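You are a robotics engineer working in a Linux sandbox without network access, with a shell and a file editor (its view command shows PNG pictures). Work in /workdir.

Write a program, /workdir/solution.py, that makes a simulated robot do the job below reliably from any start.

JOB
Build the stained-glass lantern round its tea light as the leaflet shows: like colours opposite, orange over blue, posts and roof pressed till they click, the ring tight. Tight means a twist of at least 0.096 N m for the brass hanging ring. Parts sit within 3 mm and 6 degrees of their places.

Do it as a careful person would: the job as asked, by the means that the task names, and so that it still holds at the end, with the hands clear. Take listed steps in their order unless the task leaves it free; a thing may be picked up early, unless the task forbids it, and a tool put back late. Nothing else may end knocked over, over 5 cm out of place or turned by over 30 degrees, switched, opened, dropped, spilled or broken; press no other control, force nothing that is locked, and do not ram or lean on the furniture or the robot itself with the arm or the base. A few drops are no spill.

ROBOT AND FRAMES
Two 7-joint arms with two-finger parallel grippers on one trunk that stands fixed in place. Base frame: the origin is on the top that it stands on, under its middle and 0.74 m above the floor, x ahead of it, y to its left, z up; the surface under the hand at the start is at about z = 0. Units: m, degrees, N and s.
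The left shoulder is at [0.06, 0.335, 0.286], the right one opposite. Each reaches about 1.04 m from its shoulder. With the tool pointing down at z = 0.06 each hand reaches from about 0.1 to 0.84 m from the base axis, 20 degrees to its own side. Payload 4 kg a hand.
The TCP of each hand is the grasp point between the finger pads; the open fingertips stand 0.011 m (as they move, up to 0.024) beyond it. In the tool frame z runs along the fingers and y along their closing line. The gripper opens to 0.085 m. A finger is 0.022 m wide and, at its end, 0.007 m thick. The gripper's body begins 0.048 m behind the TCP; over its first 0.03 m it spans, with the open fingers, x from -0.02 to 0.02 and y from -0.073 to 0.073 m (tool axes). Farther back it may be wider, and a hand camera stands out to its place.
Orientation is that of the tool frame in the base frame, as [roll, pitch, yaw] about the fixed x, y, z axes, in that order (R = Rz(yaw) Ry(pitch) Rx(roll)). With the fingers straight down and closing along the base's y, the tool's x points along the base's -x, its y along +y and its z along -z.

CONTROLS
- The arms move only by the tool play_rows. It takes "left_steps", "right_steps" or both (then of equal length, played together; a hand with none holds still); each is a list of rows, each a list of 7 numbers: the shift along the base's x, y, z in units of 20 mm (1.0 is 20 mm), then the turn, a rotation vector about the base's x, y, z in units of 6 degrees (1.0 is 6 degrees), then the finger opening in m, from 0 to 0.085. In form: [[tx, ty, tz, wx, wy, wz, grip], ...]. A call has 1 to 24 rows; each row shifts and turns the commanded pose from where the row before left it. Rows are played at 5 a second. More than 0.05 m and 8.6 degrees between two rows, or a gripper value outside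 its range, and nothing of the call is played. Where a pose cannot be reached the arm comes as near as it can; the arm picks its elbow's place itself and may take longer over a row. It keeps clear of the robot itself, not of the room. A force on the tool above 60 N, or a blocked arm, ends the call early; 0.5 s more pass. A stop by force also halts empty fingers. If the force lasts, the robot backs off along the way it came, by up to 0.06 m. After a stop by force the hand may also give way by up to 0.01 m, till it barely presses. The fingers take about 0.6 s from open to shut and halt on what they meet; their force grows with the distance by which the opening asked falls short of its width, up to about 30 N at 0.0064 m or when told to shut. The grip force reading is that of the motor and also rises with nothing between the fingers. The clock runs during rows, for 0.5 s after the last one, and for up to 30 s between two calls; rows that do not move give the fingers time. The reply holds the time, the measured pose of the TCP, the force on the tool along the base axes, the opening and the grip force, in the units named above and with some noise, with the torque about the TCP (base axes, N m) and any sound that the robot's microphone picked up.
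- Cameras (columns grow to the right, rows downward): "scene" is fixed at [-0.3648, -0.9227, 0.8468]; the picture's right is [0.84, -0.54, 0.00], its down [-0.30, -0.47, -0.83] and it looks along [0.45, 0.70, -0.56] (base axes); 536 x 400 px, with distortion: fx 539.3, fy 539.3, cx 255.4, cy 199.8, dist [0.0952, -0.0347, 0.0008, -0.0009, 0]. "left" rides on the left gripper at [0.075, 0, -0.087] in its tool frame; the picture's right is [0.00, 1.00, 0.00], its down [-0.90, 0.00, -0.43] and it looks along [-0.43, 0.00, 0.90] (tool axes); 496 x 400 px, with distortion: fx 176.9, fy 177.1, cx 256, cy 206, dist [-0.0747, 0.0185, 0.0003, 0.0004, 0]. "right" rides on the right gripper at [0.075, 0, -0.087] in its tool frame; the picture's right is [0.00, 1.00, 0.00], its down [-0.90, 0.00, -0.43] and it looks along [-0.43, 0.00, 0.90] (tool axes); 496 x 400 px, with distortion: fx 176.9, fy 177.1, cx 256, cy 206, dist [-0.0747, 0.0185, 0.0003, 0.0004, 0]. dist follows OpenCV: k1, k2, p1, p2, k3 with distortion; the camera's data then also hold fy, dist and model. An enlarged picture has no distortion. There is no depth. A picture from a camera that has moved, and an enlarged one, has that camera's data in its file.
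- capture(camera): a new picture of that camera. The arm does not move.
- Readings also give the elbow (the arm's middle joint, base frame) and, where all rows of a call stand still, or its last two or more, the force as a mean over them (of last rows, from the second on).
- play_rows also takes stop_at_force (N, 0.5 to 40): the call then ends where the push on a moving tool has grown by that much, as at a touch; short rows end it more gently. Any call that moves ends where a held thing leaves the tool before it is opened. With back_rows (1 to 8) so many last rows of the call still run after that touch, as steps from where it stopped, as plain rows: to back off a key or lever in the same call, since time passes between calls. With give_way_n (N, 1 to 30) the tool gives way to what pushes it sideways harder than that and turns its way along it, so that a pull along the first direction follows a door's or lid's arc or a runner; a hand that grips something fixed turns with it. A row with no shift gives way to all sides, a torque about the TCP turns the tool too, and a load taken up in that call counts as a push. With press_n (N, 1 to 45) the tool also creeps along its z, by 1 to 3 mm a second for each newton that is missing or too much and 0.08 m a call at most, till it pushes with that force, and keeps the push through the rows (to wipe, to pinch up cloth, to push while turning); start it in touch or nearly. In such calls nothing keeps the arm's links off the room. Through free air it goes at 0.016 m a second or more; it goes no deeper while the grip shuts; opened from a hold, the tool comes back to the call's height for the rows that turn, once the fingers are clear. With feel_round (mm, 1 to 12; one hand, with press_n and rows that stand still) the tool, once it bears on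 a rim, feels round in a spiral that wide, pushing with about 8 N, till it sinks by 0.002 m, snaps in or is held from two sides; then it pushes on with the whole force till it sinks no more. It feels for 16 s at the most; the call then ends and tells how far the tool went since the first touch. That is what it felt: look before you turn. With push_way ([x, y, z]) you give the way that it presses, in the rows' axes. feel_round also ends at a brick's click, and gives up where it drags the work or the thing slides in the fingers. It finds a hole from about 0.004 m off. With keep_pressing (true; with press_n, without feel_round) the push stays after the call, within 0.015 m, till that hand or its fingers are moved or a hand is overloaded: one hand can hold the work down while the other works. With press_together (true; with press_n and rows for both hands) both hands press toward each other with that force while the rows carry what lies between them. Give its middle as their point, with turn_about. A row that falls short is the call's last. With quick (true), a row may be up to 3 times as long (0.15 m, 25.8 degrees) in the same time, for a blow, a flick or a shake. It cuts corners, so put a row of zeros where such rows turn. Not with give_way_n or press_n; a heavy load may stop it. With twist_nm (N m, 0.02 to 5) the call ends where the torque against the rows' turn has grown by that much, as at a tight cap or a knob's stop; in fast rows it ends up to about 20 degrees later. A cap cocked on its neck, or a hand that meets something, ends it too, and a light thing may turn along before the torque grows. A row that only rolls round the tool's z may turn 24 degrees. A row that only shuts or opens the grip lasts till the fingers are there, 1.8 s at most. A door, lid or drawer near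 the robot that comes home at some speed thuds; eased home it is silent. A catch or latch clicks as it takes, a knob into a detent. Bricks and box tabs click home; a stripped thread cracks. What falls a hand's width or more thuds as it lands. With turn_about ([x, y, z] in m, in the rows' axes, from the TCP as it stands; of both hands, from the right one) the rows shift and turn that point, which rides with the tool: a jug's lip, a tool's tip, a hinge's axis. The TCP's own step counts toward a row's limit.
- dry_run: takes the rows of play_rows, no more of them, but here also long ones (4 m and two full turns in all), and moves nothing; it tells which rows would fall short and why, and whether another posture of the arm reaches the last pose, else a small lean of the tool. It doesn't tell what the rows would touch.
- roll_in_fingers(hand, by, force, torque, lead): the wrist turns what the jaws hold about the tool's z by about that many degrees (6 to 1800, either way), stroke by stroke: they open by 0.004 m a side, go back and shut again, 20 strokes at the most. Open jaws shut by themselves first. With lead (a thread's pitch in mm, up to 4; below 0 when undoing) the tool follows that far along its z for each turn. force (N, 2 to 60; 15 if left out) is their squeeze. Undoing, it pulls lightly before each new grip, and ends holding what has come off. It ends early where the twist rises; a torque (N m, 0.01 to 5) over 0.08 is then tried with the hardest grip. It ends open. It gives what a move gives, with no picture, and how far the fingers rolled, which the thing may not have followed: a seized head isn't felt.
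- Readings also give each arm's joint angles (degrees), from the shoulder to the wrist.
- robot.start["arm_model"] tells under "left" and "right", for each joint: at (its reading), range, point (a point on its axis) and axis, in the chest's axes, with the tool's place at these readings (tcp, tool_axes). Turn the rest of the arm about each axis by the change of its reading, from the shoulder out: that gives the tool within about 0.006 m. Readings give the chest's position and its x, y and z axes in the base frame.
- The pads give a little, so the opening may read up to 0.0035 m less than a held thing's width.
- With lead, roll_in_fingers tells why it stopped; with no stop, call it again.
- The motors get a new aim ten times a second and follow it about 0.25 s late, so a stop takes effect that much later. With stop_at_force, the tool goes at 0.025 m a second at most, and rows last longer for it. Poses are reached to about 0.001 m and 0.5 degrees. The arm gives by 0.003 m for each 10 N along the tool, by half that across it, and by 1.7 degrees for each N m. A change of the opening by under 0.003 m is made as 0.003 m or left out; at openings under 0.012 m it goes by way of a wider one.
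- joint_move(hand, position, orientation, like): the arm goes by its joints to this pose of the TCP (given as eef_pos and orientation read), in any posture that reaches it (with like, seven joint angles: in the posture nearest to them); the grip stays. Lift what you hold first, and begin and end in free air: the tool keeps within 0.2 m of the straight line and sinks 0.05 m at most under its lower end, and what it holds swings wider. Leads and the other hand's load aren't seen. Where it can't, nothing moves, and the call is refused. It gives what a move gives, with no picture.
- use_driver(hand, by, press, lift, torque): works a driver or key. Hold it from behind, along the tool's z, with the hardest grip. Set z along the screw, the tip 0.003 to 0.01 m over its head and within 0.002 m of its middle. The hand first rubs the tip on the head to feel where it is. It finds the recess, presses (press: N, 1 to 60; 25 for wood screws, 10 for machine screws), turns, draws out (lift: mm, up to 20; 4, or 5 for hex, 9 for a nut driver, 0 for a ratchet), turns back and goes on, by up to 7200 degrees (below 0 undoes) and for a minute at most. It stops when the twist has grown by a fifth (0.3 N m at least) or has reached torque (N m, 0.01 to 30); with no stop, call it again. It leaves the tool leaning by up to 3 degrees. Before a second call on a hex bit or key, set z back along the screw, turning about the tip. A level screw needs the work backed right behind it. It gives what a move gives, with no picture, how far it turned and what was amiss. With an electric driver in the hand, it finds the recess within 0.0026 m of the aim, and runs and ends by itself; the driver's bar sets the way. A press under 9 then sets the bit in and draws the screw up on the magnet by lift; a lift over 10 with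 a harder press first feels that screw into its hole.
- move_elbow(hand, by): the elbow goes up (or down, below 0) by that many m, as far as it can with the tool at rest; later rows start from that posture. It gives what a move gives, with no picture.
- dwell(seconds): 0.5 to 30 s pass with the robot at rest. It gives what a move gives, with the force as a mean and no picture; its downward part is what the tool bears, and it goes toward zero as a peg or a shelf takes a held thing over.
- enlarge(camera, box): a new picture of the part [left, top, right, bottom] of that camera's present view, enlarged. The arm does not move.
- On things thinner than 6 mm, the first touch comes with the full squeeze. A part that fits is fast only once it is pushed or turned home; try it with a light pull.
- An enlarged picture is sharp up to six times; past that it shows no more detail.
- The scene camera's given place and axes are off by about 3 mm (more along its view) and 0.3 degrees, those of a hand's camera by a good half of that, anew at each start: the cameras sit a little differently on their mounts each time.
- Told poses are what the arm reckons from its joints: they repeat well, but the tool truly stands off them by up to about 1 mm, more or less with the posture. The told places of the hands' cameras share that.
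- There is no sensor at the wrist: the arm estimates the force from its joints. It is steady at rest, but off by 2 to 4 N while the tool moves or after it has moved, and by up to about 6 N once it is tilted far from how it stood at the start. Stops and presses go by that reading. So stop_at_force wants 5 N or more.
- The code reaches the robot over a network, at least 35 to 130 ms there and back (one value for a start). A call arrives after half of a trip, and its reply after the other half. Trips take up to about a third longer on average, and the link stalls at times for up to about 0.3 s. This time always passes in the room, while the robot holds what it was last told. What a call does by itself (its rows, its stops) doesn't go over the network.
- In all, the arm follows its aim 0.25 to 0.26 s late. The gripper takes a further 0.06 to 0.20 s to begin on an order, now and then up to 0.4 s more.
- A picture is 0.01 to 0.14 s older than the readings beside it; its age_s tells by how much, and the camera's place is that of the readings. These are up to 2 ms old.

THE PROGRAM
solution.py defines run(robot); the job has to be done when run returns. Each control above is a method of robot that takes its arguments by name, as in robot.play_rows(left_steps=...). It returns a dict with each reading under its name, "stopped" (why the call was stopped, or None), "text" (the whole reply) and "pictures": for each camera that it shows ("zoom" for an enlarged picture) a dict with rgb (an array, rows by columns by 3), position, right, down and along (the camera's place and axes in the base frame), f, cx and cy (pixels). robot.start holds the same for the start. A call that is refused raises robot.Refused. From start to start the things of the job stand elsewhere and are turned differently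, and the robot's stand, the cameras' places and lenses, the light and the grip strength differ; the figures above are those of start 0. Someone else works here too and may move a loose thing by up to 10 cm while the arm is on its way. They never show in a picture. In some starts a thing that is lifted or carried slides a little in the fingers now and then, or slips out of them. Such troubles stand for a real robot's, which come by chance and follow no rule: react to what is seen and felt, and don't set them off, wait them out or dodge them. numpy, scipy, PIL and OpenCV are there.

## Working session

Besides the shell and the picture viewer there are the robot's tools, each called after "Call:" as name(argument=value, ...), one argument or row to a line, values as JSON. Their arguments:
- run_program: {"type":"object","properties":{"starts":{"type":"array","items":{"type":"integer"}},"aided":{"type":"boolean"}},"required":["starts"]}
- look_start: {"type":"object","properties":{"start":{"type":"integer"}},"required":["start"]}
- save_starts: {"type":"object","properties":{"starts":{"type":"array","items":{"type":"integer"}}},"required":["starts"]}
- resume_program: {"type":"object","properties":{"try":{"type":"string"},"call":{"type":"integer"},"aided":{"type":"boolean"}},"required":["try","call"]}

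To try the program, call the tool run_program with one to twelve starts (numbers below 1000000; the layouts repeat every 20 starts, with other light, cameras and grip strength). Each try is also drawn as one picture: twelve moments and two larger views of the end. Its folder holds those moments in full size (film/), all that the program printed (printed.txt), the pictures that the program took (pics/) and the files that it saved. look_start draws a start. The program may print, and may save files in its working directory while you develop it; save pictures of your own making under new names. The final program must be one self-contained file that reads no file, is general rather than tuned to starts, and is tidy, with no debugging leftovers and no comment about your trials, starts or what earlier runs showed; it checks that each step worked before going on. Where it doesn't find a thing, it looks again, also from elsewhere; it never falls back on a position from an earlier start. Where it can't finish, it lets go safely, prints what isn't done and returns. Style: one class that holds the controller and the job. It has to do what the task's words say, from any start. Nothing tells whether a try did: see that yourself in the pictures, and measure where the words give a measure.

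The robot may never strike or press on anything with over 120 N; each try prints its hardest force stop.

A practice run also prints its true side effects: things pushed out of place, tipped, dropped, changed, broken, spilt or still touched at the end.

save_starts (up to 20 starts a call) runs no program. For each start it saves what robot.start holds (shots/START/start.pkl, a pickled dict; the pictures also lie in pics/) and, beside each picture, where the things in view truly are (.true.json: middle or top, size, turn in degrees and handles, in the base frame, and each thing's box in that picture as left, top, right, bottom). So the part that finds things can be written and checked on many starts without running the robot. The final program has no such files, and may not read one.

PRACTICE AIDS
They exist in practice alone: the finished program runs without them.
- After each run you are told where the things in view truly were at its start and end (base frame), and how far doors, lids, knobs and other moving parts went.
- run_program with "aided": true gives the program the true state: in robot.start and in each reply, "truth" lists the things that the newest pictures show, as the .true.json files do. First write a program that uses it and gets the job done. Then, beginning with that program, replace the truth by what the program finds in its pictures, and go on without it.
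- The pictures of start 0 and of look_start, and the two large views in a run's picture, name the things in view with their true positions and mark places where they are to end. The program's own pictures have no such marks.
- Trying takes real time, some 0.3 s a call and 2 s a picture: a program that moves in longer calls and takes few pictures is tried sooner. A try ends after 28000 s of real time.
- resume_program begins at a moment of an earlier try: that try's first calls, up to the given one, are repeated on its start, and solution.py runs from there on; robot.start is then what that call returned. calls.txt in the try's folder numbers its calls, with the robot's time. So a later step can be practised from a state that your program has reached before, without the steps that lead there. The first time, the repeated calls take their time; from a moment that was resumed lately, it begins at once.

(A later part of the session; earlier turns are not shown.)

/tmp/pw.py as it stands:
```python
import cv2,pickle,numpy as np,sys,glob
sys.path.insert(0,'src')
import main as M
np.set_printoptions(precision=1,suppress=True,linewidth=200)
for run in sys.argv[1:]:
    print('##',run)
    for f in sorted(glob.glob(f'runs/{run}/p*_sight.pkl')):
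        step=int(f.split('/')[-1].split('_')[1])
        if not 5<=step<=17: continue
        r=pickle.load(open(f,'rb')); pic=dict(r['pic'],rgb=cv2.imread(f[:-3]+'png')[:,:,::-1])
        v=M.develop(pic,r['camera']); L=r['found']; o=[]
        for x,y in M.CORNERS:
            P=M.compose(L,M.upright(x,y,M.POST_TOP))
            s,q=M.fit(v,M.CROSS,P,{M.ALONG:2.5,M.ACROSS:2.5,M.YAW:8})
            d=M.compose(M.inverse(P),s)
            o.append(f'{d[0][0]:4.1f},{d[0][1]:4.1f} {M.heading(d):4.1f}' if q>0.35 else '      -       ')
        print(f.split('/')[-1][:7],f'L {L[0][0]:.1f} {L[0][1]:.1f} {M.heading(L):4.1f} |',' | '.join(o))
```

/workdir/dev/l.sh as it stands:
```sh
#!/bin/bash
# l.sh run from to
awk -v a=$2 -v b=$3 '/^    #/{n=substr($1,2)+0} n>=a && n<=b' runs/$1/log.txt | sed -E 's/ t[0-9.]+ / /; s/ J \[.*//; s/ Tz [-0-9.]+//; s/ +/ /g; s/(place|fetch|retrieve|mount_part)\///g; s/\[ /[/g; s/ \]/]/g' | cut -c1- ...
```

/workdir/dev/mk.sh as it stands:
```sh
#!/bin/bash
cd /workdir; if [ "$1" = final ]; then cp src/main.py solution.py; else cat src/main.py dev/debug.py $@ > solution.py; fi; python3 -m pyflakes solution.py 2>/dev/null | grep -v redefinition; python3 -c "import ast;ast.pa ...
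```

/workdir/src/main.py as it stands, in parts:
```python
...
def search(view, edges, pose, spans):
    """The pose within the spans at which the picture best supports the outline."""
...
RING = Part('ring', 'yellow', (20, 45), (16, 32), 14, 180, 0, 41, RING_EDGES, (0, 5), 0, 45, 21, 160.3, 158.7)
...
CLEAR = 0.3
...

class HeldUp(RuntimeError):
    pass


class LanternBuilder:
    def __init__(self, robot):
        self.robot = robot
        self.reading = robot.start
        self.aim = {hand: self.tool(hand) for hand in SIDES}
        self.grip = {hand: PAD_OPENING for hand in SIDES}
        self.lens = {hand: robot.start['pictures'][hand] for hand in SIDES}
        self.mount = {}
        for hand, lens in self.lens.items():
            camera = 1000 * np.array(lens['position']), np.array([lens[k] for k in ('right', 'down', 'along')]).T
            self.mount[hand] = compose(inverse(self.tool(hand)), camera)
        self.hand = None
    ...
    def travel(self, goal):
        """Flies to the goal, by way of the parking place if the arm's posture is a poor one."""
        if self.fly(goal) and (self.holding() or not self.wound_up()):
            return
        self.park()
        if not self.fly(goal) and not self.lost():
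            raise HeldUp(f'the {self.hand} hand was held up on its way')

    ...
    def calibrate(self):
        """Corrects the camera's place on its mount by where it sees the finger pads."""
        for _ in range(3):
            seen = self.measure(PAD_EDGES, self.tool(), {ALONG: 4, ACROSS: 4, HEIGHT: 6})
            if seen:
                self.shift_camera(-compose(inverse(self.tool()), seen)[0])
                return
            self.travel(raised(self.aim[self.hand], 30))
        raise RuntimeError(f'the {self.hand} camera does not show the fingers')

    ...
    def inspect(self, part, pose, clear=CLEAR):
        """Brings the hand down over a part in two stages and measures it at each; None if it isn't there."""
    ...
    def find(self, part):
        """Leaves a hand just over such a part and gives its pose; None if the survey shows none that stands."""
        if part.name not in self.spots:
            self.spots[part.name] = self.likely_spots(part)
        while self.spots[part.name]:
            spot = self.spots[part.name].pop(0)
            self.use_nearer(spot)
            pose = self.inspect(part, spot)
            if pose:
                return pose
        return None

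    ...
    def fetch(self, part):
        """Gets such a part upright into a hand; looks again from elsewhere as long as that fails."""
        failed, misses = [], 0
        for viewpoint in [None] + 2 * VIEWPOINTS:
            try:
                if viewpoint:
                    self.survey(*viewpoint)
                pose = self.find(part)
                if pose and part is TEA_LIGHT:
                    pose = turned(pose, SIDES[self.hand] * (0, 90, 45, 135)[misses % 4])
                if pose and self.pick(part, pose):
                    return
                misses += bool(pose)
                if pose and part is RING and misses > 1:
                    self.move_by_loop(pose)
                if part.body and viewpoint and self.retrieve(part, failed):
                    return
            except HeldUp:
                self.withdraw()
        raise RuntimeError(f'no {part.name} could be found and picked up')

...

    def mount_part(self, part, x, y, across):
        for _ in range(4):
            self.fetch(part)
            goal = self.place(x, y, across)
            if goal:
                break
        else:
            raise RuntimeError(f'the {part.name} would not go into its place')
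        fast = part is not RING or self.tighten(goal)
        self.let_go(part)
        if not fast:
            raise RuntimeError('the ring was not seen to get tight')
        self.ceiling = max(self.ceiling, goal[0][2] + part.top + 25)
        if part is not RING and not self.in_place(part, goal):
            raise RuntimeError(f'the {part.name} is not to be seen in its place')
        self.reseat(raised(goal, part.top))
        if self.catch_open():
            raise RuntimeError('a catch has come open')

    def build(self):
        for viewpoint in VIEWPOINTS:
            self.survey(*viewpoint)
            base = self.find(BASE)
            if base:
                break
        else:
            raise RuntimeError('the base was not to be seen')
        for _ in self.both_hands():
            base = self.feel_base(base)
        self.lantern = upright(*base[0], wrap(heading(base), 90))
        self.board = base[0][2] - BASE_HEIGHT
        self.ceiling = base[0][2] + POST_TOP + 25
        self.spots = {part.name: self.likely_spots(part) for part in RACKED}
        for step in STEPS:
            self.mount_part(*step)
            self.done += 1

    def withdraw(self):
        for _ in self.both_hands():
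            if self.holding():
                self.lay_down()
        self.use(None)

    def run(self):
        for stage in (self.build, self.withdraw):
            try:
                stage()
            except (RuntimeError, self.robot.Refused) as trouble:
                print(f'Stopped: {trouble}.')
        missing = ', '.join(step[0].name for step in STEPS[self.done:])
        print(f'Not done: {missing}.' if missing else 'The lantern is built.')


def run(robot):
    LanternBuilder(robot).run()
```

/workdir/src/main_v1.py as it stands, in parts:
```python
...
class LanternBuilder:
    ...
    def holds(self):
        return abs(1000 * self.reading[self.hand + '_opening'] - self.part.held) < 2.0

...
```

View /workdir/runs/033_start401/film.png

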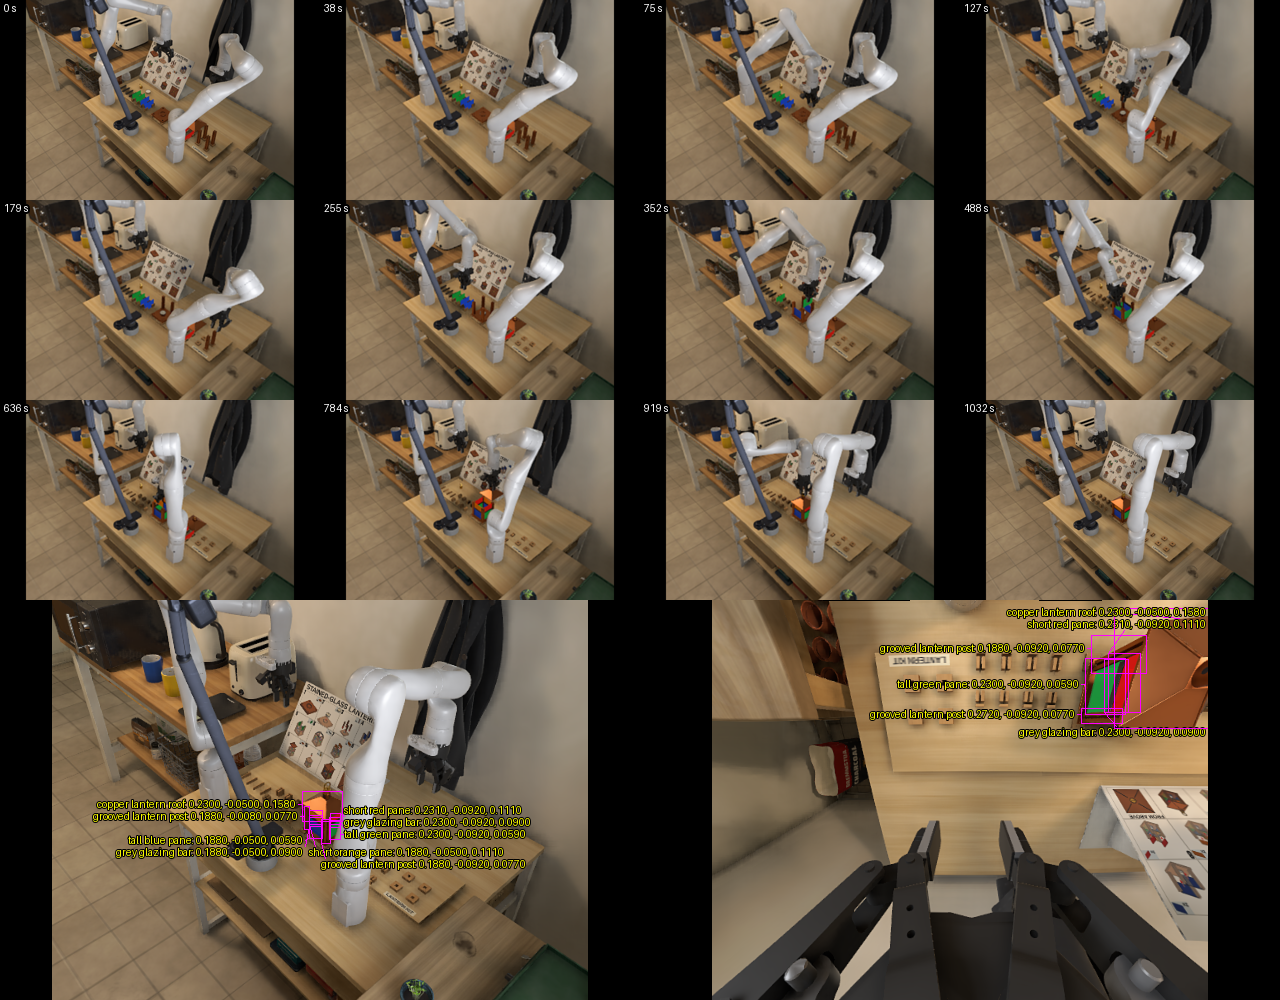

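```bash
cd /workdir; dev/l.sh 033_start402 488 535 | cut -c1-150 | grep -v "line_up r"; python3 /tmp/pw.py 033_start402 | tail -4; python3 /tmp/pm.py 033
```

```text
 #488 pick/close_on r n1 tcp [215.2 -299.8 93.8] F[-0.3, -0.8, 0.6] op 16.1
 #489 pick/close_on r n8 tcp [215. -300.1 55.8] F[-0.5, -0.7, 0.0] op 16.1
 #490 pick/close_on r n1 tcp [215.2 -300. 52.2] F[-1.1, 0.3, -0.7] op 16.1
 #491 pick/close_on/set_grip r n1 tcp [214.9 -300. 52.4] F[-1.0, 0.4, -0.7] op 2.9
 M p112_16_check_hold q=0.71 at [212.54 -299.94 15.3] yaw 0.2 change [0.06 0. 0. 0. 0. 0.]
 #493 pick/take_up r n6 tcp [214.7 -300.3 79.9] foot [212.34 -300.24 42.8] rot [0.09 -0. 0.17] F[0.0, -0.4, -1.5] op 2.9
 R fetch -> None #493 t 653.2
 #494 sight/travel r n15 tcp [271.5 -49.5 199.] foot [269.2 -49.67 161.9] rot [-0.28 -0.1 -0.2] F[-0.9, 1.1, -0.2] op 2.9
 M p113_16_sight q=0.58 at [229.94 -49.99 29.3] yaw -0.2 change [-0.28 0.06 0. 0. 0. 0.01]
 #496 insert r n2 tcp [232.8 -8. 198.1] foot [230.56 -8.23 160.99] rot [-0.38 -0.2 -0.26] F[-1.4, -0.9, -1.1] op 2.9
 #502 insert/sink r n5 tcp [232.4 -8.3 167.1] foot [230.17 -8.23 129.99] rot [0.09 -0.2 -0.23] F[-0.4, 0.6, 1.2] op 2.9
 S sink left -0.3
 #503 insert/sink r n10 tcp [232.4 -7.5 132.8] foot [230.49 -7.44 95.67] rot [0.09 -0.7 -0.03] F[0.2, -2.0, 0.1] op 2.9
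 !! #503 step 16 insert/sink heard=pop clicks=3 stopped=stopped in row 10 (right hand): the force on the tool changed by as much as was asked; the com
 S sink left 4.4
 #504 insert r n1 tcp [232.6 -7.9 134.7] foot [230.24 -8.01 97.6] rot [-0.19 0. -0.13] F[-1.2, -0.8, -1.9] op 2.9
 !! #504 step 16 insert heard=pop clicks=2 stopped=None
 #505 insert/sink r n2 tcp [233.1 -7.2 133.2] foot [230.99 -7.26 96.08] rot [-0.09 -0.4 -0.07] F[0.2, -0.7, -0.3] op 2.9
 S sink left 4.8
 #506 insert r n1 tcp [231.4 -8. 135.4] foot [229.04 -7.93 98.3] rot [0.09 -0. -0.13] F[-0.2, 1.0, -0.9] op 2.9
 #507 insert/sink r n2 tcp [232.1 -7.4 132.9] foot [230.12 -7.27 95.78] rot [0.19 -0.6 -0.07] F[-0.1, 0.3, -0.8] op 2.9
 !! #507 step 16 insert/sink heard=snap clicks=3 stopped=stopped in row 2 (right hand): the force on the tool changed by as much as was asked; the com
 S sink left 4.5
 #508 insert r n1 tcp [232.3 -7.6 134.8] foot [229.87 -7.66 97.7] rot [-0.09 0.1 -0.07] F[0.2, 0.2, -1.5] op 2.9
 #509 insert/sink r n2 tcp [232.3 -7.2 133.2] foot [229.87 -7.26 96.1] rot [-0.09 0.1 -0.07] F[-0.7, -0.1, -0.1] op 2.9
 !! #509 step 16 insert/sink heard=pop clicks=2 stopped=stopped in row 2 (right hand): the force on the tool changed by as much as was asked; the comm
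 S sink left 4.8
 #510 insert r n1 tcp [232.8 -8.6 135.4] foot [230.37 -8.66 98.3] rot [-0.09 0.1 -0.07] F[-0.7, -0.4, -1.2] op 2.9
 #511 insert/sink r n2 tcp [232.5 -8.1 132.8] foot [230.33 -8.04 95.69] rot [0.09 -0.3 -0.03] F[0.4, -0.3, 0.8] op 2.9
 S sink left 4.4
 !! #511 step 16 insert -> False
 #512 sink r n14 tcp [231.9 -9. 198.7] foot [229.73 -8.93 161.59] rot [0.09 -0.3 -0.13] F[0.1, -1.7, -1.0] op 2.9
 S sink left 0.3
 R clear_spot [326. 100. 15.3]
 #513 renew_hold/travel r n10 tcp [328.7 100.7 80.4] foot [326.34 100.71 43.3] rot [-0. -0. -0.1] F[-0.4, -0.7, -0.5] op 2.9
 #514 renew_hold/sink r n15 tcp [327.9 100.4 57.4] foot [325.73 100.35 20.29] rot [-0.09 -0.3 -0.17] F[1.2, -1.1, 1.8] op 2.9
 S sink left 6.0
 #515 renew_hold/set_grip r n1 tcp [327.9 100.4 57.4] F[1.4, -0.6, 0.9] op 16.1
 #516 renew_hold r n2 tcp [328.4 100.3 52.8] F[0.9, -1.3, 0.9] op 16.1
 #517 renew_hold/set_grip r n1 tcp [328.4 100.4 52.8] F[-0.1, -0.4, 0.7] op 2.9
 M p115_16_check_hold q=0.71 at [325.54 100.26 15.3] yaw 0.3 change [-0.46 -0.06 0. 0. 0. 0.]
 #519 renew_hold/take_up r n6 tcp [327.6 100.3 79.6] foot [324.74 100.16 42.1] rot [-0.09 0. 0.33] F[-1.0, -1.1, -0.9] op 2.9
 R renew_hold -> None #519 t 687.8
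 #520 sight/travel r n13 tcp [272. -50. 213.8] foot [268.94 -50.11 176.32] rot [-0.09 0.3 -0.17] F[2.2, 1.3, -1.2] op 2.9
 M p116_16_sight q=0.53 at [229.7 -49.84 29.3] yaw -0.1 change [-0.24 0.16 0. 0. 0. 0.11]
 #522 insert r n2 tcp [232.4 -7.5 198.1] foot [229.67 -7.62 160.59] rot [-0.09 -0.2 -0.07] F[0.4, 1.1, -1.2] op 2.9
 #528 insert/sink r n5 tcp [232.9 -7.9 167.7] foot [229.84 -7.83 130.22] rot [0.19 0.3 -0.07] F[0.5, -0.2, -0.2] op 2.9
 S sink left -0.1
 #529 insert/sink r n10 tcp [232.7 -7.7 128.7] foot [229.64 -7.7 91.22] rot [0.09 0.3 -0.03] F[-2.2, 0.2, -0.7] op 2.9
 S sink left -0.1
 #530 let_go/set_grip r n1 tcp [232.7 -7.8 128.6] F[-2.1, 0.2, -0.9] op 16.1
 #531 let_go r n5 tcp [233.1 -7.8 165.9] F[-0.3, -0.9, -0.4] op 16.1
 M p118_16_in_place q=0.91 at [229.75 -7.71 91.3] yaw -0.1 change [-0. 0.13 0. 0. 0. 0.]
 #533 reseat/prod/travel r n8 tcp [271.8 -8.1 164.9] F[-0.5, -0.8, -0.7] op 0.0
 #534 reseat/prod r n6 tcp [271.8 -7.3 157.] F[-0.6, -0.4, 4.5] op 0.0
 #535 reseat/prod/press r n1 tcp [271.4 -7.3 157.] F[0.4, -0.3, 6.8] op 0.0
p107_15 L 230.2 -50.1 -0.2 | -0.1,-0.1 -0.0 | -0.1, 0.3 -0.0 |  0.1,-0.1  0.4 |  0.2, 0.4 -1.0
p113_16 L 229.9 -50.0 -0.2 | -0.0,-0.1  0.0 | -0.0, 0.2  0.0 |  0.1,-0.1  0.4 |  0.1, 0.3 -1.8
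p116_16 L 229.7 -49.8 -0.1 | -0.2,-0.2  1.6 | -0.1, 0.4 -0.1 |  0.1,-0.1 -0.1 |  0.1, 0.4 -0.7
p122_17 L 230.1 -49.5 -0.1 |       -        |       -        | -0.0,-0.2  0.4 | -0.0, 0.3 -0.6
100 ok; clarity min pct [0.17 0.22 0.32 0.58] shift [0.1  0.26 0.33 0.44]
033:400/p050_05 cl [ 0.19 -0.1 ] sh [ 0.24 -0.14] share 0.50 left None
033:403/p120_16 cl [0.46 0.76] sh [ 0.61 -0.84] share 1.00 left 1.1
033:400/p115_14 cl [-0.24  0.56] sh [-0.58  1.13] share 0.50 left 5.7
033:400/p062_06 cl [0.02 0.01] sh [0.26 0.07] share 0.50 left 6.1
033:402/p051_06 cl [ 0.16 -0.26] sh [0.28 0.7 ] share 0.50 left 6.6
033:317/p051_06 cl [ 0.04 -0.  ] sh [-0.19  2.22] share 0.50 left 6.9
033:403/p057_07 cl [0.51 0.02] sh [ 0.32 -0.74] share 0.50 left 7.6
033:400/p053_05 cl [-0.38 -0.06] sh [0.75 0.8 ] share 0.50 left 7.9
033:401/p063_08 cl [ 0.03 -0.02] sh [ 0.82 -1.46] share 0.50 left 7.9
033:401/p116_16 cl [ 0.54 -0.03] sh [ 0.1  -1.25] share 0.50 left 8.8
033:412/p051_06 cl [ 0.31 -0.05] sh [ 0.43 -0.88] share 0.50 left 9.5
033:412/p098_13 cl [ 0.12 -0.04] sh [-0.4 -0. ] share 0.50 left 10.6
033:406/p057_07 cl [-0.61 -0.01] sh [0.08 0.31] share 0.50 left 17.3
033:409/p051_06 cl [-0.56  0.11] sh [0. 0.] share 0.50 left 30.1
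```

```bash
cd /workdir; for d in runs/0[0-9][0-9]_start*; do [ -f $d/log.txt ] || continue; n=$(grep -c "left the tool" $d/log.txt); if [ $n -gt 0 ]; then echo "${d:5} $(grep "left the tool" $d/log.txt | sed -E 's/.*step ([0-9]+) ([^ ]*) heard=([^ ]*).*/\1:\2:\3/; s/mount_part\///' | tr '\n' ' ' | cut -c1-110) => $(grep -E 'built|Stopped' $d/printed.txt | head -1 | cut -c1-60)"; fi; done; ls runs | cut -c1-3 | uniq -c | tr '\n' ' '
```

```text
017_start2 2:place/sight/travel:None  => Stopped: no post was to be seen.
017_start7 14:place/insert/line_up:None  => Stopped: no orange pane was to be seen.
019_start4 0:fetch/retrieve/hand_over:thud  => 
024_start16 6:place/sight/travel:None 18:fetch/pick/take_up:None  => Stopped: no ring could be found and picked up.
024_start18 2:place/sight/travel:None 4:fetch/retrieve/grab:None  => Stopped: the post is not to be seen in its place.
024_start9 13:place/sight/travel:None  => The lantern is built.
025_start7 3:fetch/retrieve/grab:None  => The lantern is built.
025_start9 4:fetch/retrieve/grab:None  => The lantern is built.
027_start1 7:place/sight/travel:None  => The lantern is built.
027_start2 12:fetch/retrieve/grab_somehow/grab:None 13:place/sight/travel:None  => The lantern is built.
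027_start4 16:fetch/retrieve/grab_somehow/grab/set_grip:None  => Stopped: no ring could be found and picked up.
027_start7 12:fetch/retrieve/grab_somehow/grab:None  => Stopped: no glazing bar could be found and picked up.
027_start8 6:fetch/retrieve/grab_somehow/grab/set_grip:None  => The lantern is built.
028_start211 17:place/sight/travel:None  => The lantern is built.
029_start2 6:fetch/retrieve/grab_somehow/grab:thud  => The lantern is built.
029_start3 5:fetch/retrieve/grab_somehow/grab:None 5:fetch/retrieve/grab_somehow/grab:None 6:fetch/retrieve/grab_somehow/ => The lantern is built.
029_start7 8:place/sight/travel:None 8:place/sight/travel:None  => The lantern is built.
029_start8 8:fetch/retrieve/grab_somehow/grab:None 8:fetch/retrieve/grab_somehow/grab:None 8:fetch/retrieve/grab_somehow/ => Stopped: no green pane could be found and picked up.
030_start10 18:fetch/retrieve/grab_somehow/grab/set_grip:None  => 
030_start8 18:fetch/retrieve/grab_somehow/grab/set_grip:None  => 
030_start9 18:fetch/retrieve/grab_somehow/grab/set_grip:None 18:fetch/retrieve/grab_somehow/grab/set_grip:None 18:fetch/r => 
031_start217 15:place/renew_hold/travel:None  => The lantern is built.
033_start401 17:place/sight/travel:thud  => The lantern is built.
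033_start403 17:place/sight/travel:None  => The lantern is built.
      1 002       1 003       1 004       1 005       1 006       1 007       1 008       1 009       6 010       1 011       1 012       4 013       1 014       1 015       1 016       4 017       4 018       4 019       4 020       8 021       1 022       1 023      12 024      12 025       1 026      12 027      12 028      12 029      12 030      12 031      12 032      12 033 
```

```bash
cd /workdir; for r in 033_start401 033_start403 028_start211; do ls runs/$r | grep -E "_17_.*png" | tr '\n' ' '; echo; grep -E "M p[0-9]+_17_inspect" runs/$r/log.txt | cut -c1-110; done; python3 - <<'E'
import cv2,glob,numpy as np
rows=[]
for r in ('033_start401','033_start403','028_start211'):
    fs=sorted(glob.glob(f'runs/{r}/p*_17_*.png'))
    s=[f for f in fs if 'survey' in f]; i=fs.index(s[-1])
    ims=[cv2.resize(cv2.imread(f),(496,400)) for f in (s[-2],s[-1],fs[i+1])]
    rows.append(np.hstack(ims))
cv2.imwrite('/tmp/m.png',np.vstack(rows))
E
```

```text
p121_17_inspect.png p122_17_inspect.png p123_17_check_hold.png p124_17_survey.png p125_17_survey.png p126_17_inspect.png p127_17_inspect.png p128_17_check_hold.png p129_17_sight.png p130_17_check_slide.png p131_17_in_place.png 
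  M p121_17_inspect q=0.54 at [ 323.88 -240.04   14.6 ] yaw 0.1 change [ 2.2  -1.31  0.    0.    0.    0.06]
  M p122_17_inspect q=0.51 at [ 323.66 -239.76   14.6 ] yaw 0.1 change [-0.22  0.28  0.    0.    0.   -0.02]
  M p126_17_inspect q=0.56 at [ 319.39 -194.39   14.6 ] yaw -1.0 change [0.03 0.11 0.   0.   0.   0.45]
  M p127_17_inspect q=0.52 at [ 319.1  -194.56   14.6 ] yaw -1.2 change [-0.29 -0.18  0.    0.    0.   -0.19]
p125_17_inspect.png p126_17_inspect.png p127_17_check_hold.png p128_17_survey.png p129_17_survey.png p130_17_inspect.png p131_17_inspect.png p132_17_check_hold.png p133_17_sight.png p134_17_check_slide.png p135_17_in_place.png 
  M p125_17_inspect q=0.51 at [ 324.46 -238.46   14.9 ] yaw 0.3 change [ 1.65 -0.2   0.    0.    0.    0.47]
  M p126_17_inspect q=0.44 at [ 324.4  -238.67   14.9 ] yaw 0.3 change [-0.06 -0.21  0.    0.    0.    0.03]
  M p130_17_inspect q=0.49 at [ 324.73 -236.53   14.9 ] yaw -0.3 change [ 1.12 -0.06  0.    0.    0.   -0.05]
  M p131_17_inspect q=0.43 at [ 324.97 -236.78   14.9 ] yaw -0.4 change [ 0.24 -0.24  0.    0.    0.   -0.04]
p116_17_inspect.png p117_17_inspect.png p118_17_check_hold.png p119_17_survey.png p120_17_survey.png p121_17_inspect.png p122_17_inspect.png p123_17_check_hold.png p124_17_sight.png p125_17_check_slide.png p126_17_in_place.png 
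  M p116_17_inspect q=0.58 at [ 323.92 -239.95   14.7 ] yaw -0.1 change [-0.66 -0.04  0.    0.    0.   -0.16]
  M p117_17_inspect q=0.51 at [ 323.61 -239.99   14.7 ] yaw 0.0 change [-0.32 -0.04  0.    0.    0.    0.15]
  M p121_17_inspect q=0.57 at [ 324.98 -240.17   14.7 ] yaw 0.1 change [0.63 0.29 0.   0.   0.   0.09]
  M p122_17_inspect q=0.49 at [ 324.73 -240.14   14.7 ] yaw 0.1 change [-0.24  0.03  0.    0.    0.    0.03]
```

View /tmp/m.png

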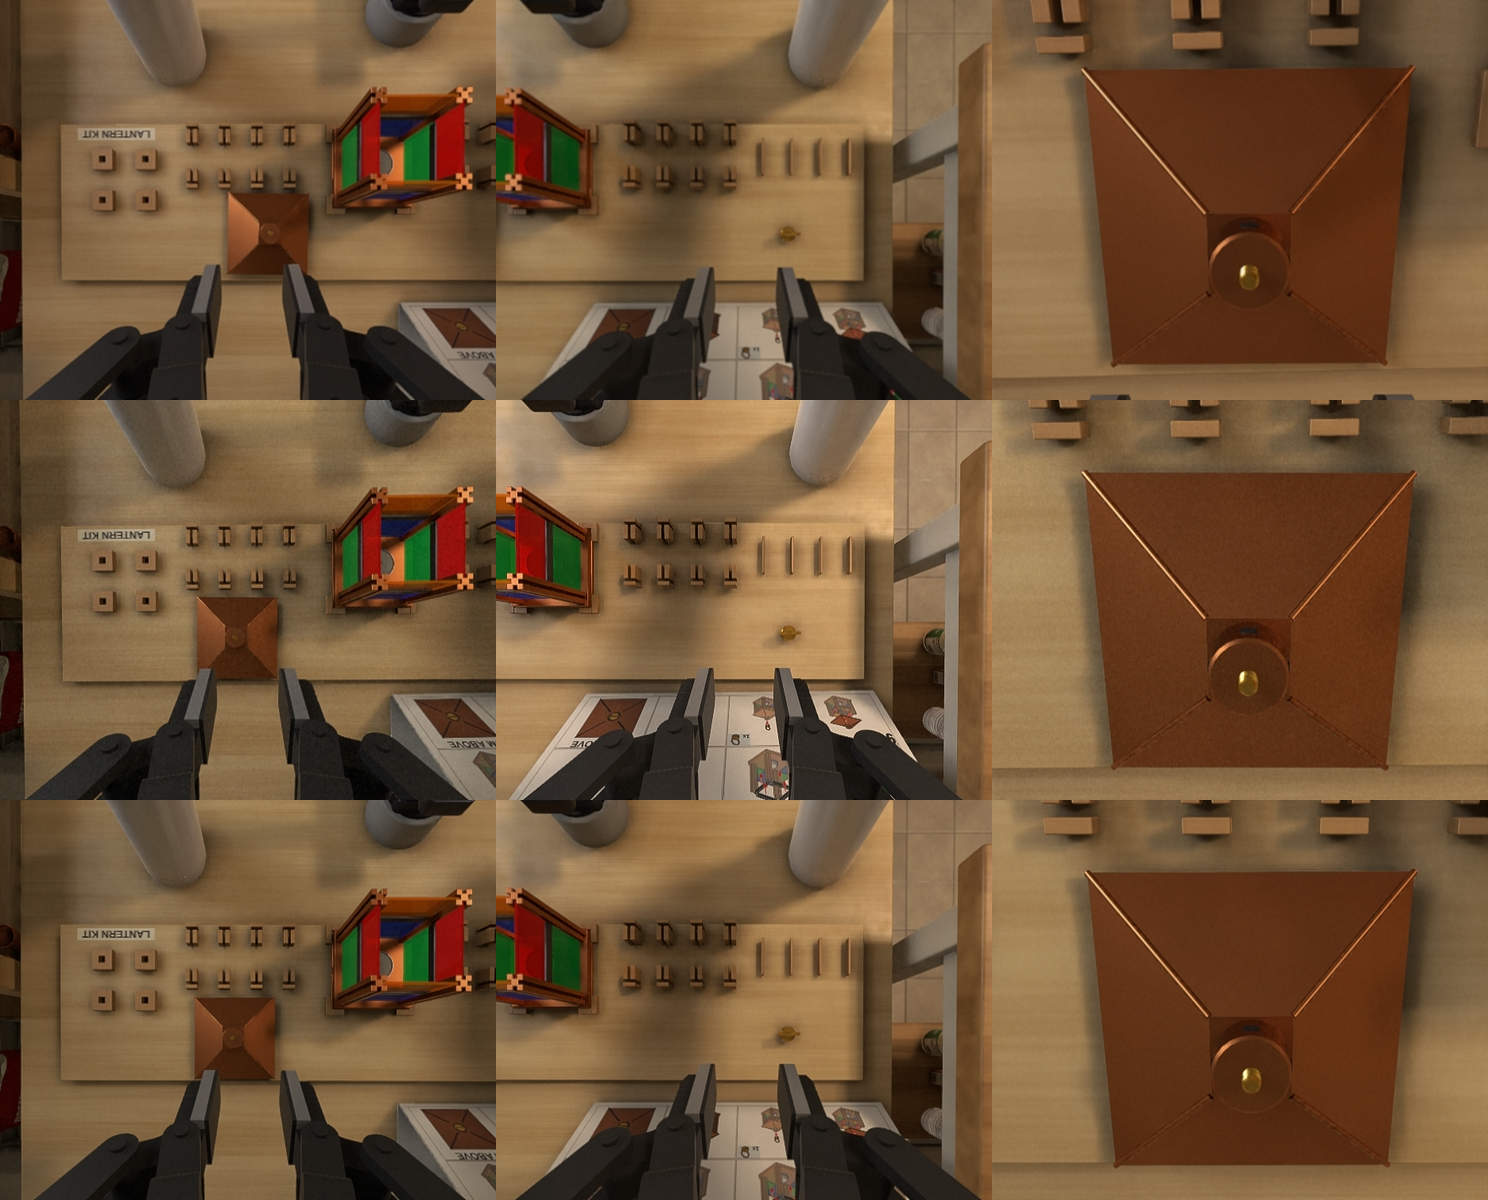

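```bash
cd /workdir; cp src/main.py src/main_v11.py; python3 - <<'E'
s=open('src/main.py').read()
def rep(a,b):
    global s
    assert s.count(a)==1,a
    s=s.replace(a,b)
rep('''class HeldUp(RuntimeError):
    pass


class LanternBuilder:
''','''class LanternBuilder:
    """Both arms, their cameras and the job. One hand works at a time; a step that fails raises RuntimeError."""

''')
rep("raise HeldUp(","raise RuntimeError(")
rep("except HeldUp:","except RuntimeError:")
rep("except (RuntimeError, self.robot.Refused) as trouble:","except Exception as trouble:")
open('src/main.py','w').write(s)
import re,ast,collections
t=ast.parse(s)
names=collections.Counter(re.findall(r'[A-Za-z_][A-Za-z_0-9]*',s))
defs=[n.name for n in ast.walk(t) if isinstance(n,ast.FunctionDef)]+[x.id for n in t.body if isinstance(n,ast.Assign) for tg in n.targets for x in ast.walk(tg) if isinstance(x,ast.Name)]
print([d for d in defs if names[d]<2])
print([n.name for n in ast.walk(t) if isinstance(n,ast.FunctionDef) and not ast.get_docstring(n) and n.end_lineno-n.lineno>6])
E
python3 -m pyflakes src/main.py; grep -n "#" src/main.py | grep -v "# ---"
```

```text
['__init__']
['__init__', 'mount_part', 'build', 'run']
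366:# colour, length, width, level: its patch seen from above, and how high over its foot that lies;
367:# period: the turn after which it looks the same; rest: its foot above the board; top: its height;
368:# tips: where the fingertips take it (along, up); pitch: the hand's lean; opening, held: the gap before and on it;
369:# entry, seat: its foot above the base as it enters its place and as it comes to rest there;
370:# body: its shape round its middle, for parts that don't stay upright when they fall.
391:# The leaflet's steps: each part with its place on the base and whether it lies across the base's x.
426:# middle: the point between the pads; proper: whether the other hand can then take the part as from its rack.
python3.13: No module named pyflakes
```

```bash
cd /workdir; python3 - <<'E'
import glob,re,numpy as np
P={0:[],17:[],18:[]}
for d in sorted(glob.glob('runs/0*_start*')):
    if int(d[5:8]) not in (24,28,31,32,33): continue
    t=open(d+'/log.txt').read()
    for s in P:
        k=t.find(f'== step {s} ')
        if k<0: continue
        m=re.search(r'M p\d+_%02d_inspect q=([0-9.]+) at \[([^\]]*)\]'%s,t[k:])
        if m: P[s].append([float(m.group(1)),*map(float,m.group(2).split())])
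for s,v in P.items():
    v=np.array(v); print(s,len(v),v.min(0),v.max(0))
E
cat dev/h1.py | head -60; cat /tmp/plan.py
```

```text
0 60 [  0.78 318.09 198.87  14.3 ] [  0.84 320.65 201.2   15.3 ]
17 57 [   0.47  322.26 -241.32   14.3 ] [   0.63  324.56 -238.46   15.3 ]
18 56 [  0.34 318.16 278.03  14.3 ] [  0.51 321.   281.28  15.3 ]


# ======== practice: let chosen parts fall on the way, by opening the fingers
class Dropper(Dev):
    plan = {}
    def fly(self, goal):
        if self.part and self.where[-2:] == ('sight', 'travel') and self.plan.get(self.done):
            self.plan[self.done] -= 1
            start = self.aim[self.hand]
            level = max(goal[0][2], self.ceiling + self.hold[0][2] + hover(self.part) - HOVER)
            up = self.rows_to(at_height(start, level), 40, 8) + self.rows_to(at_height(start, level), 40, 8)
            rows = up + self.rows_to(at_height(goal, level), 40, 8)
            k = int(self.rng.integers(1, len(up) + 1) if self.rng.random() < FAR else self.rng.integers(len(up), max(len(up) + 1, len(rows) - 2)))
            rows = [list(r) for r in rows[:k + 2]]
            for r in rows[k:]: r[6] = (self.part.held + 4) / 1000
            r = self.call('play_rows', **{self.hand + '_steps': rows}); self.aim[self.hand] = self.tool()
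            self.call('play_rows', **{self.hand + '_steps': [[0, 0, 0, 0, 0, 0, 0]]})
            _log(f'  !! DROP step {self.done} {self.part.name} row {k} of {len(up)} up; foot {self.load()[0]} heard {r.get("heard")}')
            if self.lost(): return False
        return super().fly(goal)
def run(robot):
    d = Dropper(robot)
    seed = int(abs(robot.start['left_eef_pos'][0]) * 1e5) % 1000
    d.rng = np.random.default_rng(seed + SALT)
    d.plan = {i: int(d.rng.random() < p) for i, p in enumerate(CHANCES)}
    del STEPS[len(CHANCES):]
    print('drops at', [i for i, n in d.plan.items() if n])
    try:
        d.run()
    except Exception:
        print(_tb.format_exc()[-900:])
    print('t', d.reading['t'], 'calls', d.calls, 'pictures', d.n, 'clicks', d.clicks)
SALT=1; CYCLES=3
```

```bash
cd /workdir; python3 - <<'E'
import glob,re,numpy as np,collections
sys_=None
names=['tea']+['post']*4+['tall']*4+['bar']*4+['short']*4+['roof','ring']
Q=collections.defaultdict(list)
for d in sorted(glob.glob('runs/0*_start*')):
    if int(d[5:8]) not in (28,31,32,33): continue
    t=open(d+'/log.txt').read(); best={}
    for n,s,w,q in re.findall(r'M p(\d+)_(\d+)_(\w+) q=([-0-9.]+)',t):
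        k=(n,int(s),w); best[k]=max(best.get(k,-1),float(q))
    for (n,s,w),q in best.items(): Q[(names[min(s,18)],w)].append(q)
for k,v in sorted(Q.items()):
    v=np.sort(v); print(k,len(v),v[:4],'median',np.median(v))
E
```

```text
('bar', 'check_hold') 189 [0.51 0.51 0.52 0.52] median 0.6
('bar', 'check_slide') 245 [0.48 0.49 0.49 0.49] median 0.59
('bar', 'in_place') 190 [0.27 0.28 0.33 0.34] median 0.705
('bar', 'inspect') 376 [0.65 0.66 0.66 0.67] median 0.72
('bar', 'sight') 189 [0.49 0.54 0.54 0.55] median 0.64
('post', 'check_hold') 205 [0.17 0.19 0.21 0.26] median 0.62
('post', 'check_slide') 199 [0.29 0.29 0.32 0.32] median 0.65
('post', 'in_place') 188 [0.48 0.5  0.5  0.51] median 0.59
('post', 'inspect') 384 [0.47 0.49 0.5  0.5 ] median 0.6
('post', 'sight') 201 [0.04 0.06 0.15 0.34] median 0.66
('ring', 'check_hold') 46 [0.43 0.44 0.44 0.45] median 0.52
('ring', 'check_slide') 46 [0.34 0.4  0.41 0.43] median 0.515
('ring', 'inspect') 92 [0.34 0.39 0.39 0.39] median 0.49
('ring', 'loop_lead') 2119 [0.27 0.29 0.3  0.3 ] median 0.43
('ring', 'sight') 46 [0.51 0.54 0.54 0.56] median 0.6
('roof', 'check_hold') 52 [0.33 0.37 0.39 0.41] median 0.46499999999999997
('roof', 'check_slide') 49 [0.38 0.39 0.42 0.42] median 0.46
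('roof', 'in_place') 47 [0.41 0.42 0.44 0.45] median 0.51
('roof', 'inspect') 104 [0.42 0.42 0.43 0.43] median 0.52
('roof', 'sight') 49 [0.5  0.52 0.52 0.54] median 0.6
('short', 'check_hold') 229 [0.51 0.51 0.52 0.52] median 0.68
('short', 'in_place') 188 [0.57 0.59 0.61 0.61] median 0.865
('short', 'inspect') 378 [0.56 0.59 0.6  0.6 ] median 0.74
('short', 'sight') 229 [0.5  0.52 0.52 0.52] median 0.6
('tall', 'check_hold') 215 [0.48 0.53 0.53 0.53] median 0.68
('tall', 'in_place') 188 [0.59 0.61 0.62 0.63] median 0.86
('tall', 'inspect') 376 [0.58 0.59 0.63 0.64] median 0.76
('tall', 'sight') 215 [0.52 0.53 0.53 0.53] median 0.63
('tea', 'calibrate') 96 [0.68 0.68 0.68 0.69] median 0.74
('tea', 'check_hold') 50 [0.46 0.54 0.55 0.56] median 0.625
('tea', 'check_slide') 52 [0.51 0.54 0.56 0.57] median 0.62
('tea', 'in_place') 48 [0.58 0.63 0.65 0.67] median 0.74
('tea', 'inspect') 386 [0.02 0.64 0.67 0.67] median 0.76
('tea', 'sight') 50 [0.71 0.71 0.72 0.72] median 0.75
```

```bash
cd /workdir; python3 - <<'E'
s=open('src/main.py').read()
def rep(a,b):
    global s
    assert s.count(a)==1,a
    s=s.replace(a,b)
rep('''            pose = self.inspect(part, spot)
''','''            pose = self.inspect(part, spot, 0.8 * CLEAR if part is RING else CLEAR)
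''')
rep('''    def mount_part(self, part, x, y, across):
''','''    def mount_part(self, part, x, y, across):
        """One step of the leaflet, with the checks that the part is in place and that every catch still holds."""
''')
rep('''    def build(self):
''','''    def build(self):
        """Finds and measures the base, then works through the leaflet."""
''')
rep('''    def withdraw(self):
''','''    def withdraw(self):
        """Puts down whatever is still held and parks both hands."""
''')
rep('''    def run(self):
''','''    def run(self):
        """Builds as far as it can; whatever happens, it ends with empty hands and says what is not done."""
''')
open('src/main.py','w').write(s)
E
dev/mk.sh final; awk 'length>120{print FILENAME": "FNR}' solution.py; grep -nE "open\(|import |pickle|truth|debug" solution.py; tail -75 solution.py; python3 -c "import solution"; md5sum solution.py
```

```text
7:from collections import namedtuple
8:from contextlib import suppress
9:from itertools import combinations, product
11:import cv2
12:import numpy as np
13:from scipy.optimize import differential_evolution
14:from scipy.spatial.transform import Rotation
583:    def catch_open(self):
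1159:            return not self.catch_open()
1194:            if self.catch_open():
1251:            if not self.holding() or part is ROOF and self.catch_open():
1284:        if self.catch_open():
            if not self.holding() or part is ROOF and self.catch_open():
                break
            if part in (POST, *PANES):
                self.renew_hold()
            else:
                self.check_slide()
                self.check_hold()
        if self.holding():
            self.lay_down()
            self.reseat(raised(goal, part.top))
            return None
        if distance(self.tool(), goal) < 40:
            self.spots.setdefault(part.name, []).insert(0, goal)
        self.let_go(part)
        return None

    def mount_part(self, part, x, y, across):
        """One step of the leaflet, with the checks that the part is in place and that every catch still holds."""
        for _ in range(4):
            self.fetch(part)
            goal = self.place(x, y, across)
            if goal:
                break
        else:
            raise RuntimeError(f'the {part.name} would not go into its place')
        fast = part is not RING or self.tighten(goal)
        self.let_go(part)
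        if not fast:
            raise RuntimeError('the ring was not seen to get tight')
        self.ceiling = max(self.ceiling, goal[0][2] + part.top + 25)
        if part is not RING and not self.in_place(part, goal):
            raise RuntimeError(f'the {part.name} is not to be seen in its place')
        self.reseat(raised(goal, part.top))
        if self.catch_open():
            raise RuntimeError('a catch has come open')

    def build(self):
        """Finds and measures the base, then works through the leaflet."""
        for viewpoint in VIEWPOINTS:
            self.survey(*viewpoint)
            base = self.find(BASE)
            if base:
                break
        else:
            raise RuntimeError('the base was not to be seen')
        for _ in self.both_hands():
            base = self.feel_base(base)
        self.lantern = upright(*base[0], wrap(heading(base), 90))
        self.board = base[0][2] - BASE_HEIGHT
        self.ceiling = base[0][2] + POST_TOP + 25
        self.spots = {part.name: self.likely_spots(part) for part in RACKED}
        for step in STEPS:
            self.mount_part(*step)
            self.done += 1

    def withdraw(self):
        """Puts down whatever is still held and parks both hands."""
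        for _ in self.both_hands():
            if self.holding():
                self.lay_down()
        self.use(None)

    def run(self):
        """Builds as far as it can; whatever happens, it ends with empty hands and says what is not done."""
        for stage in (self.build, self.withdraw):
            try:
                stage()
            except Exception as trouble:
                print(f'Stopped: {trouble}.')
        missing = ', '.join(step[0].name for step in STEPS[self.done:])
        print(f'Not done: {missing}.' if missing else 'The lantern is built.')


def run(robot):
    LanternBuilder(robot).run()
8df831dcebfbaddc70b575c3f93723b0  solution.py
```

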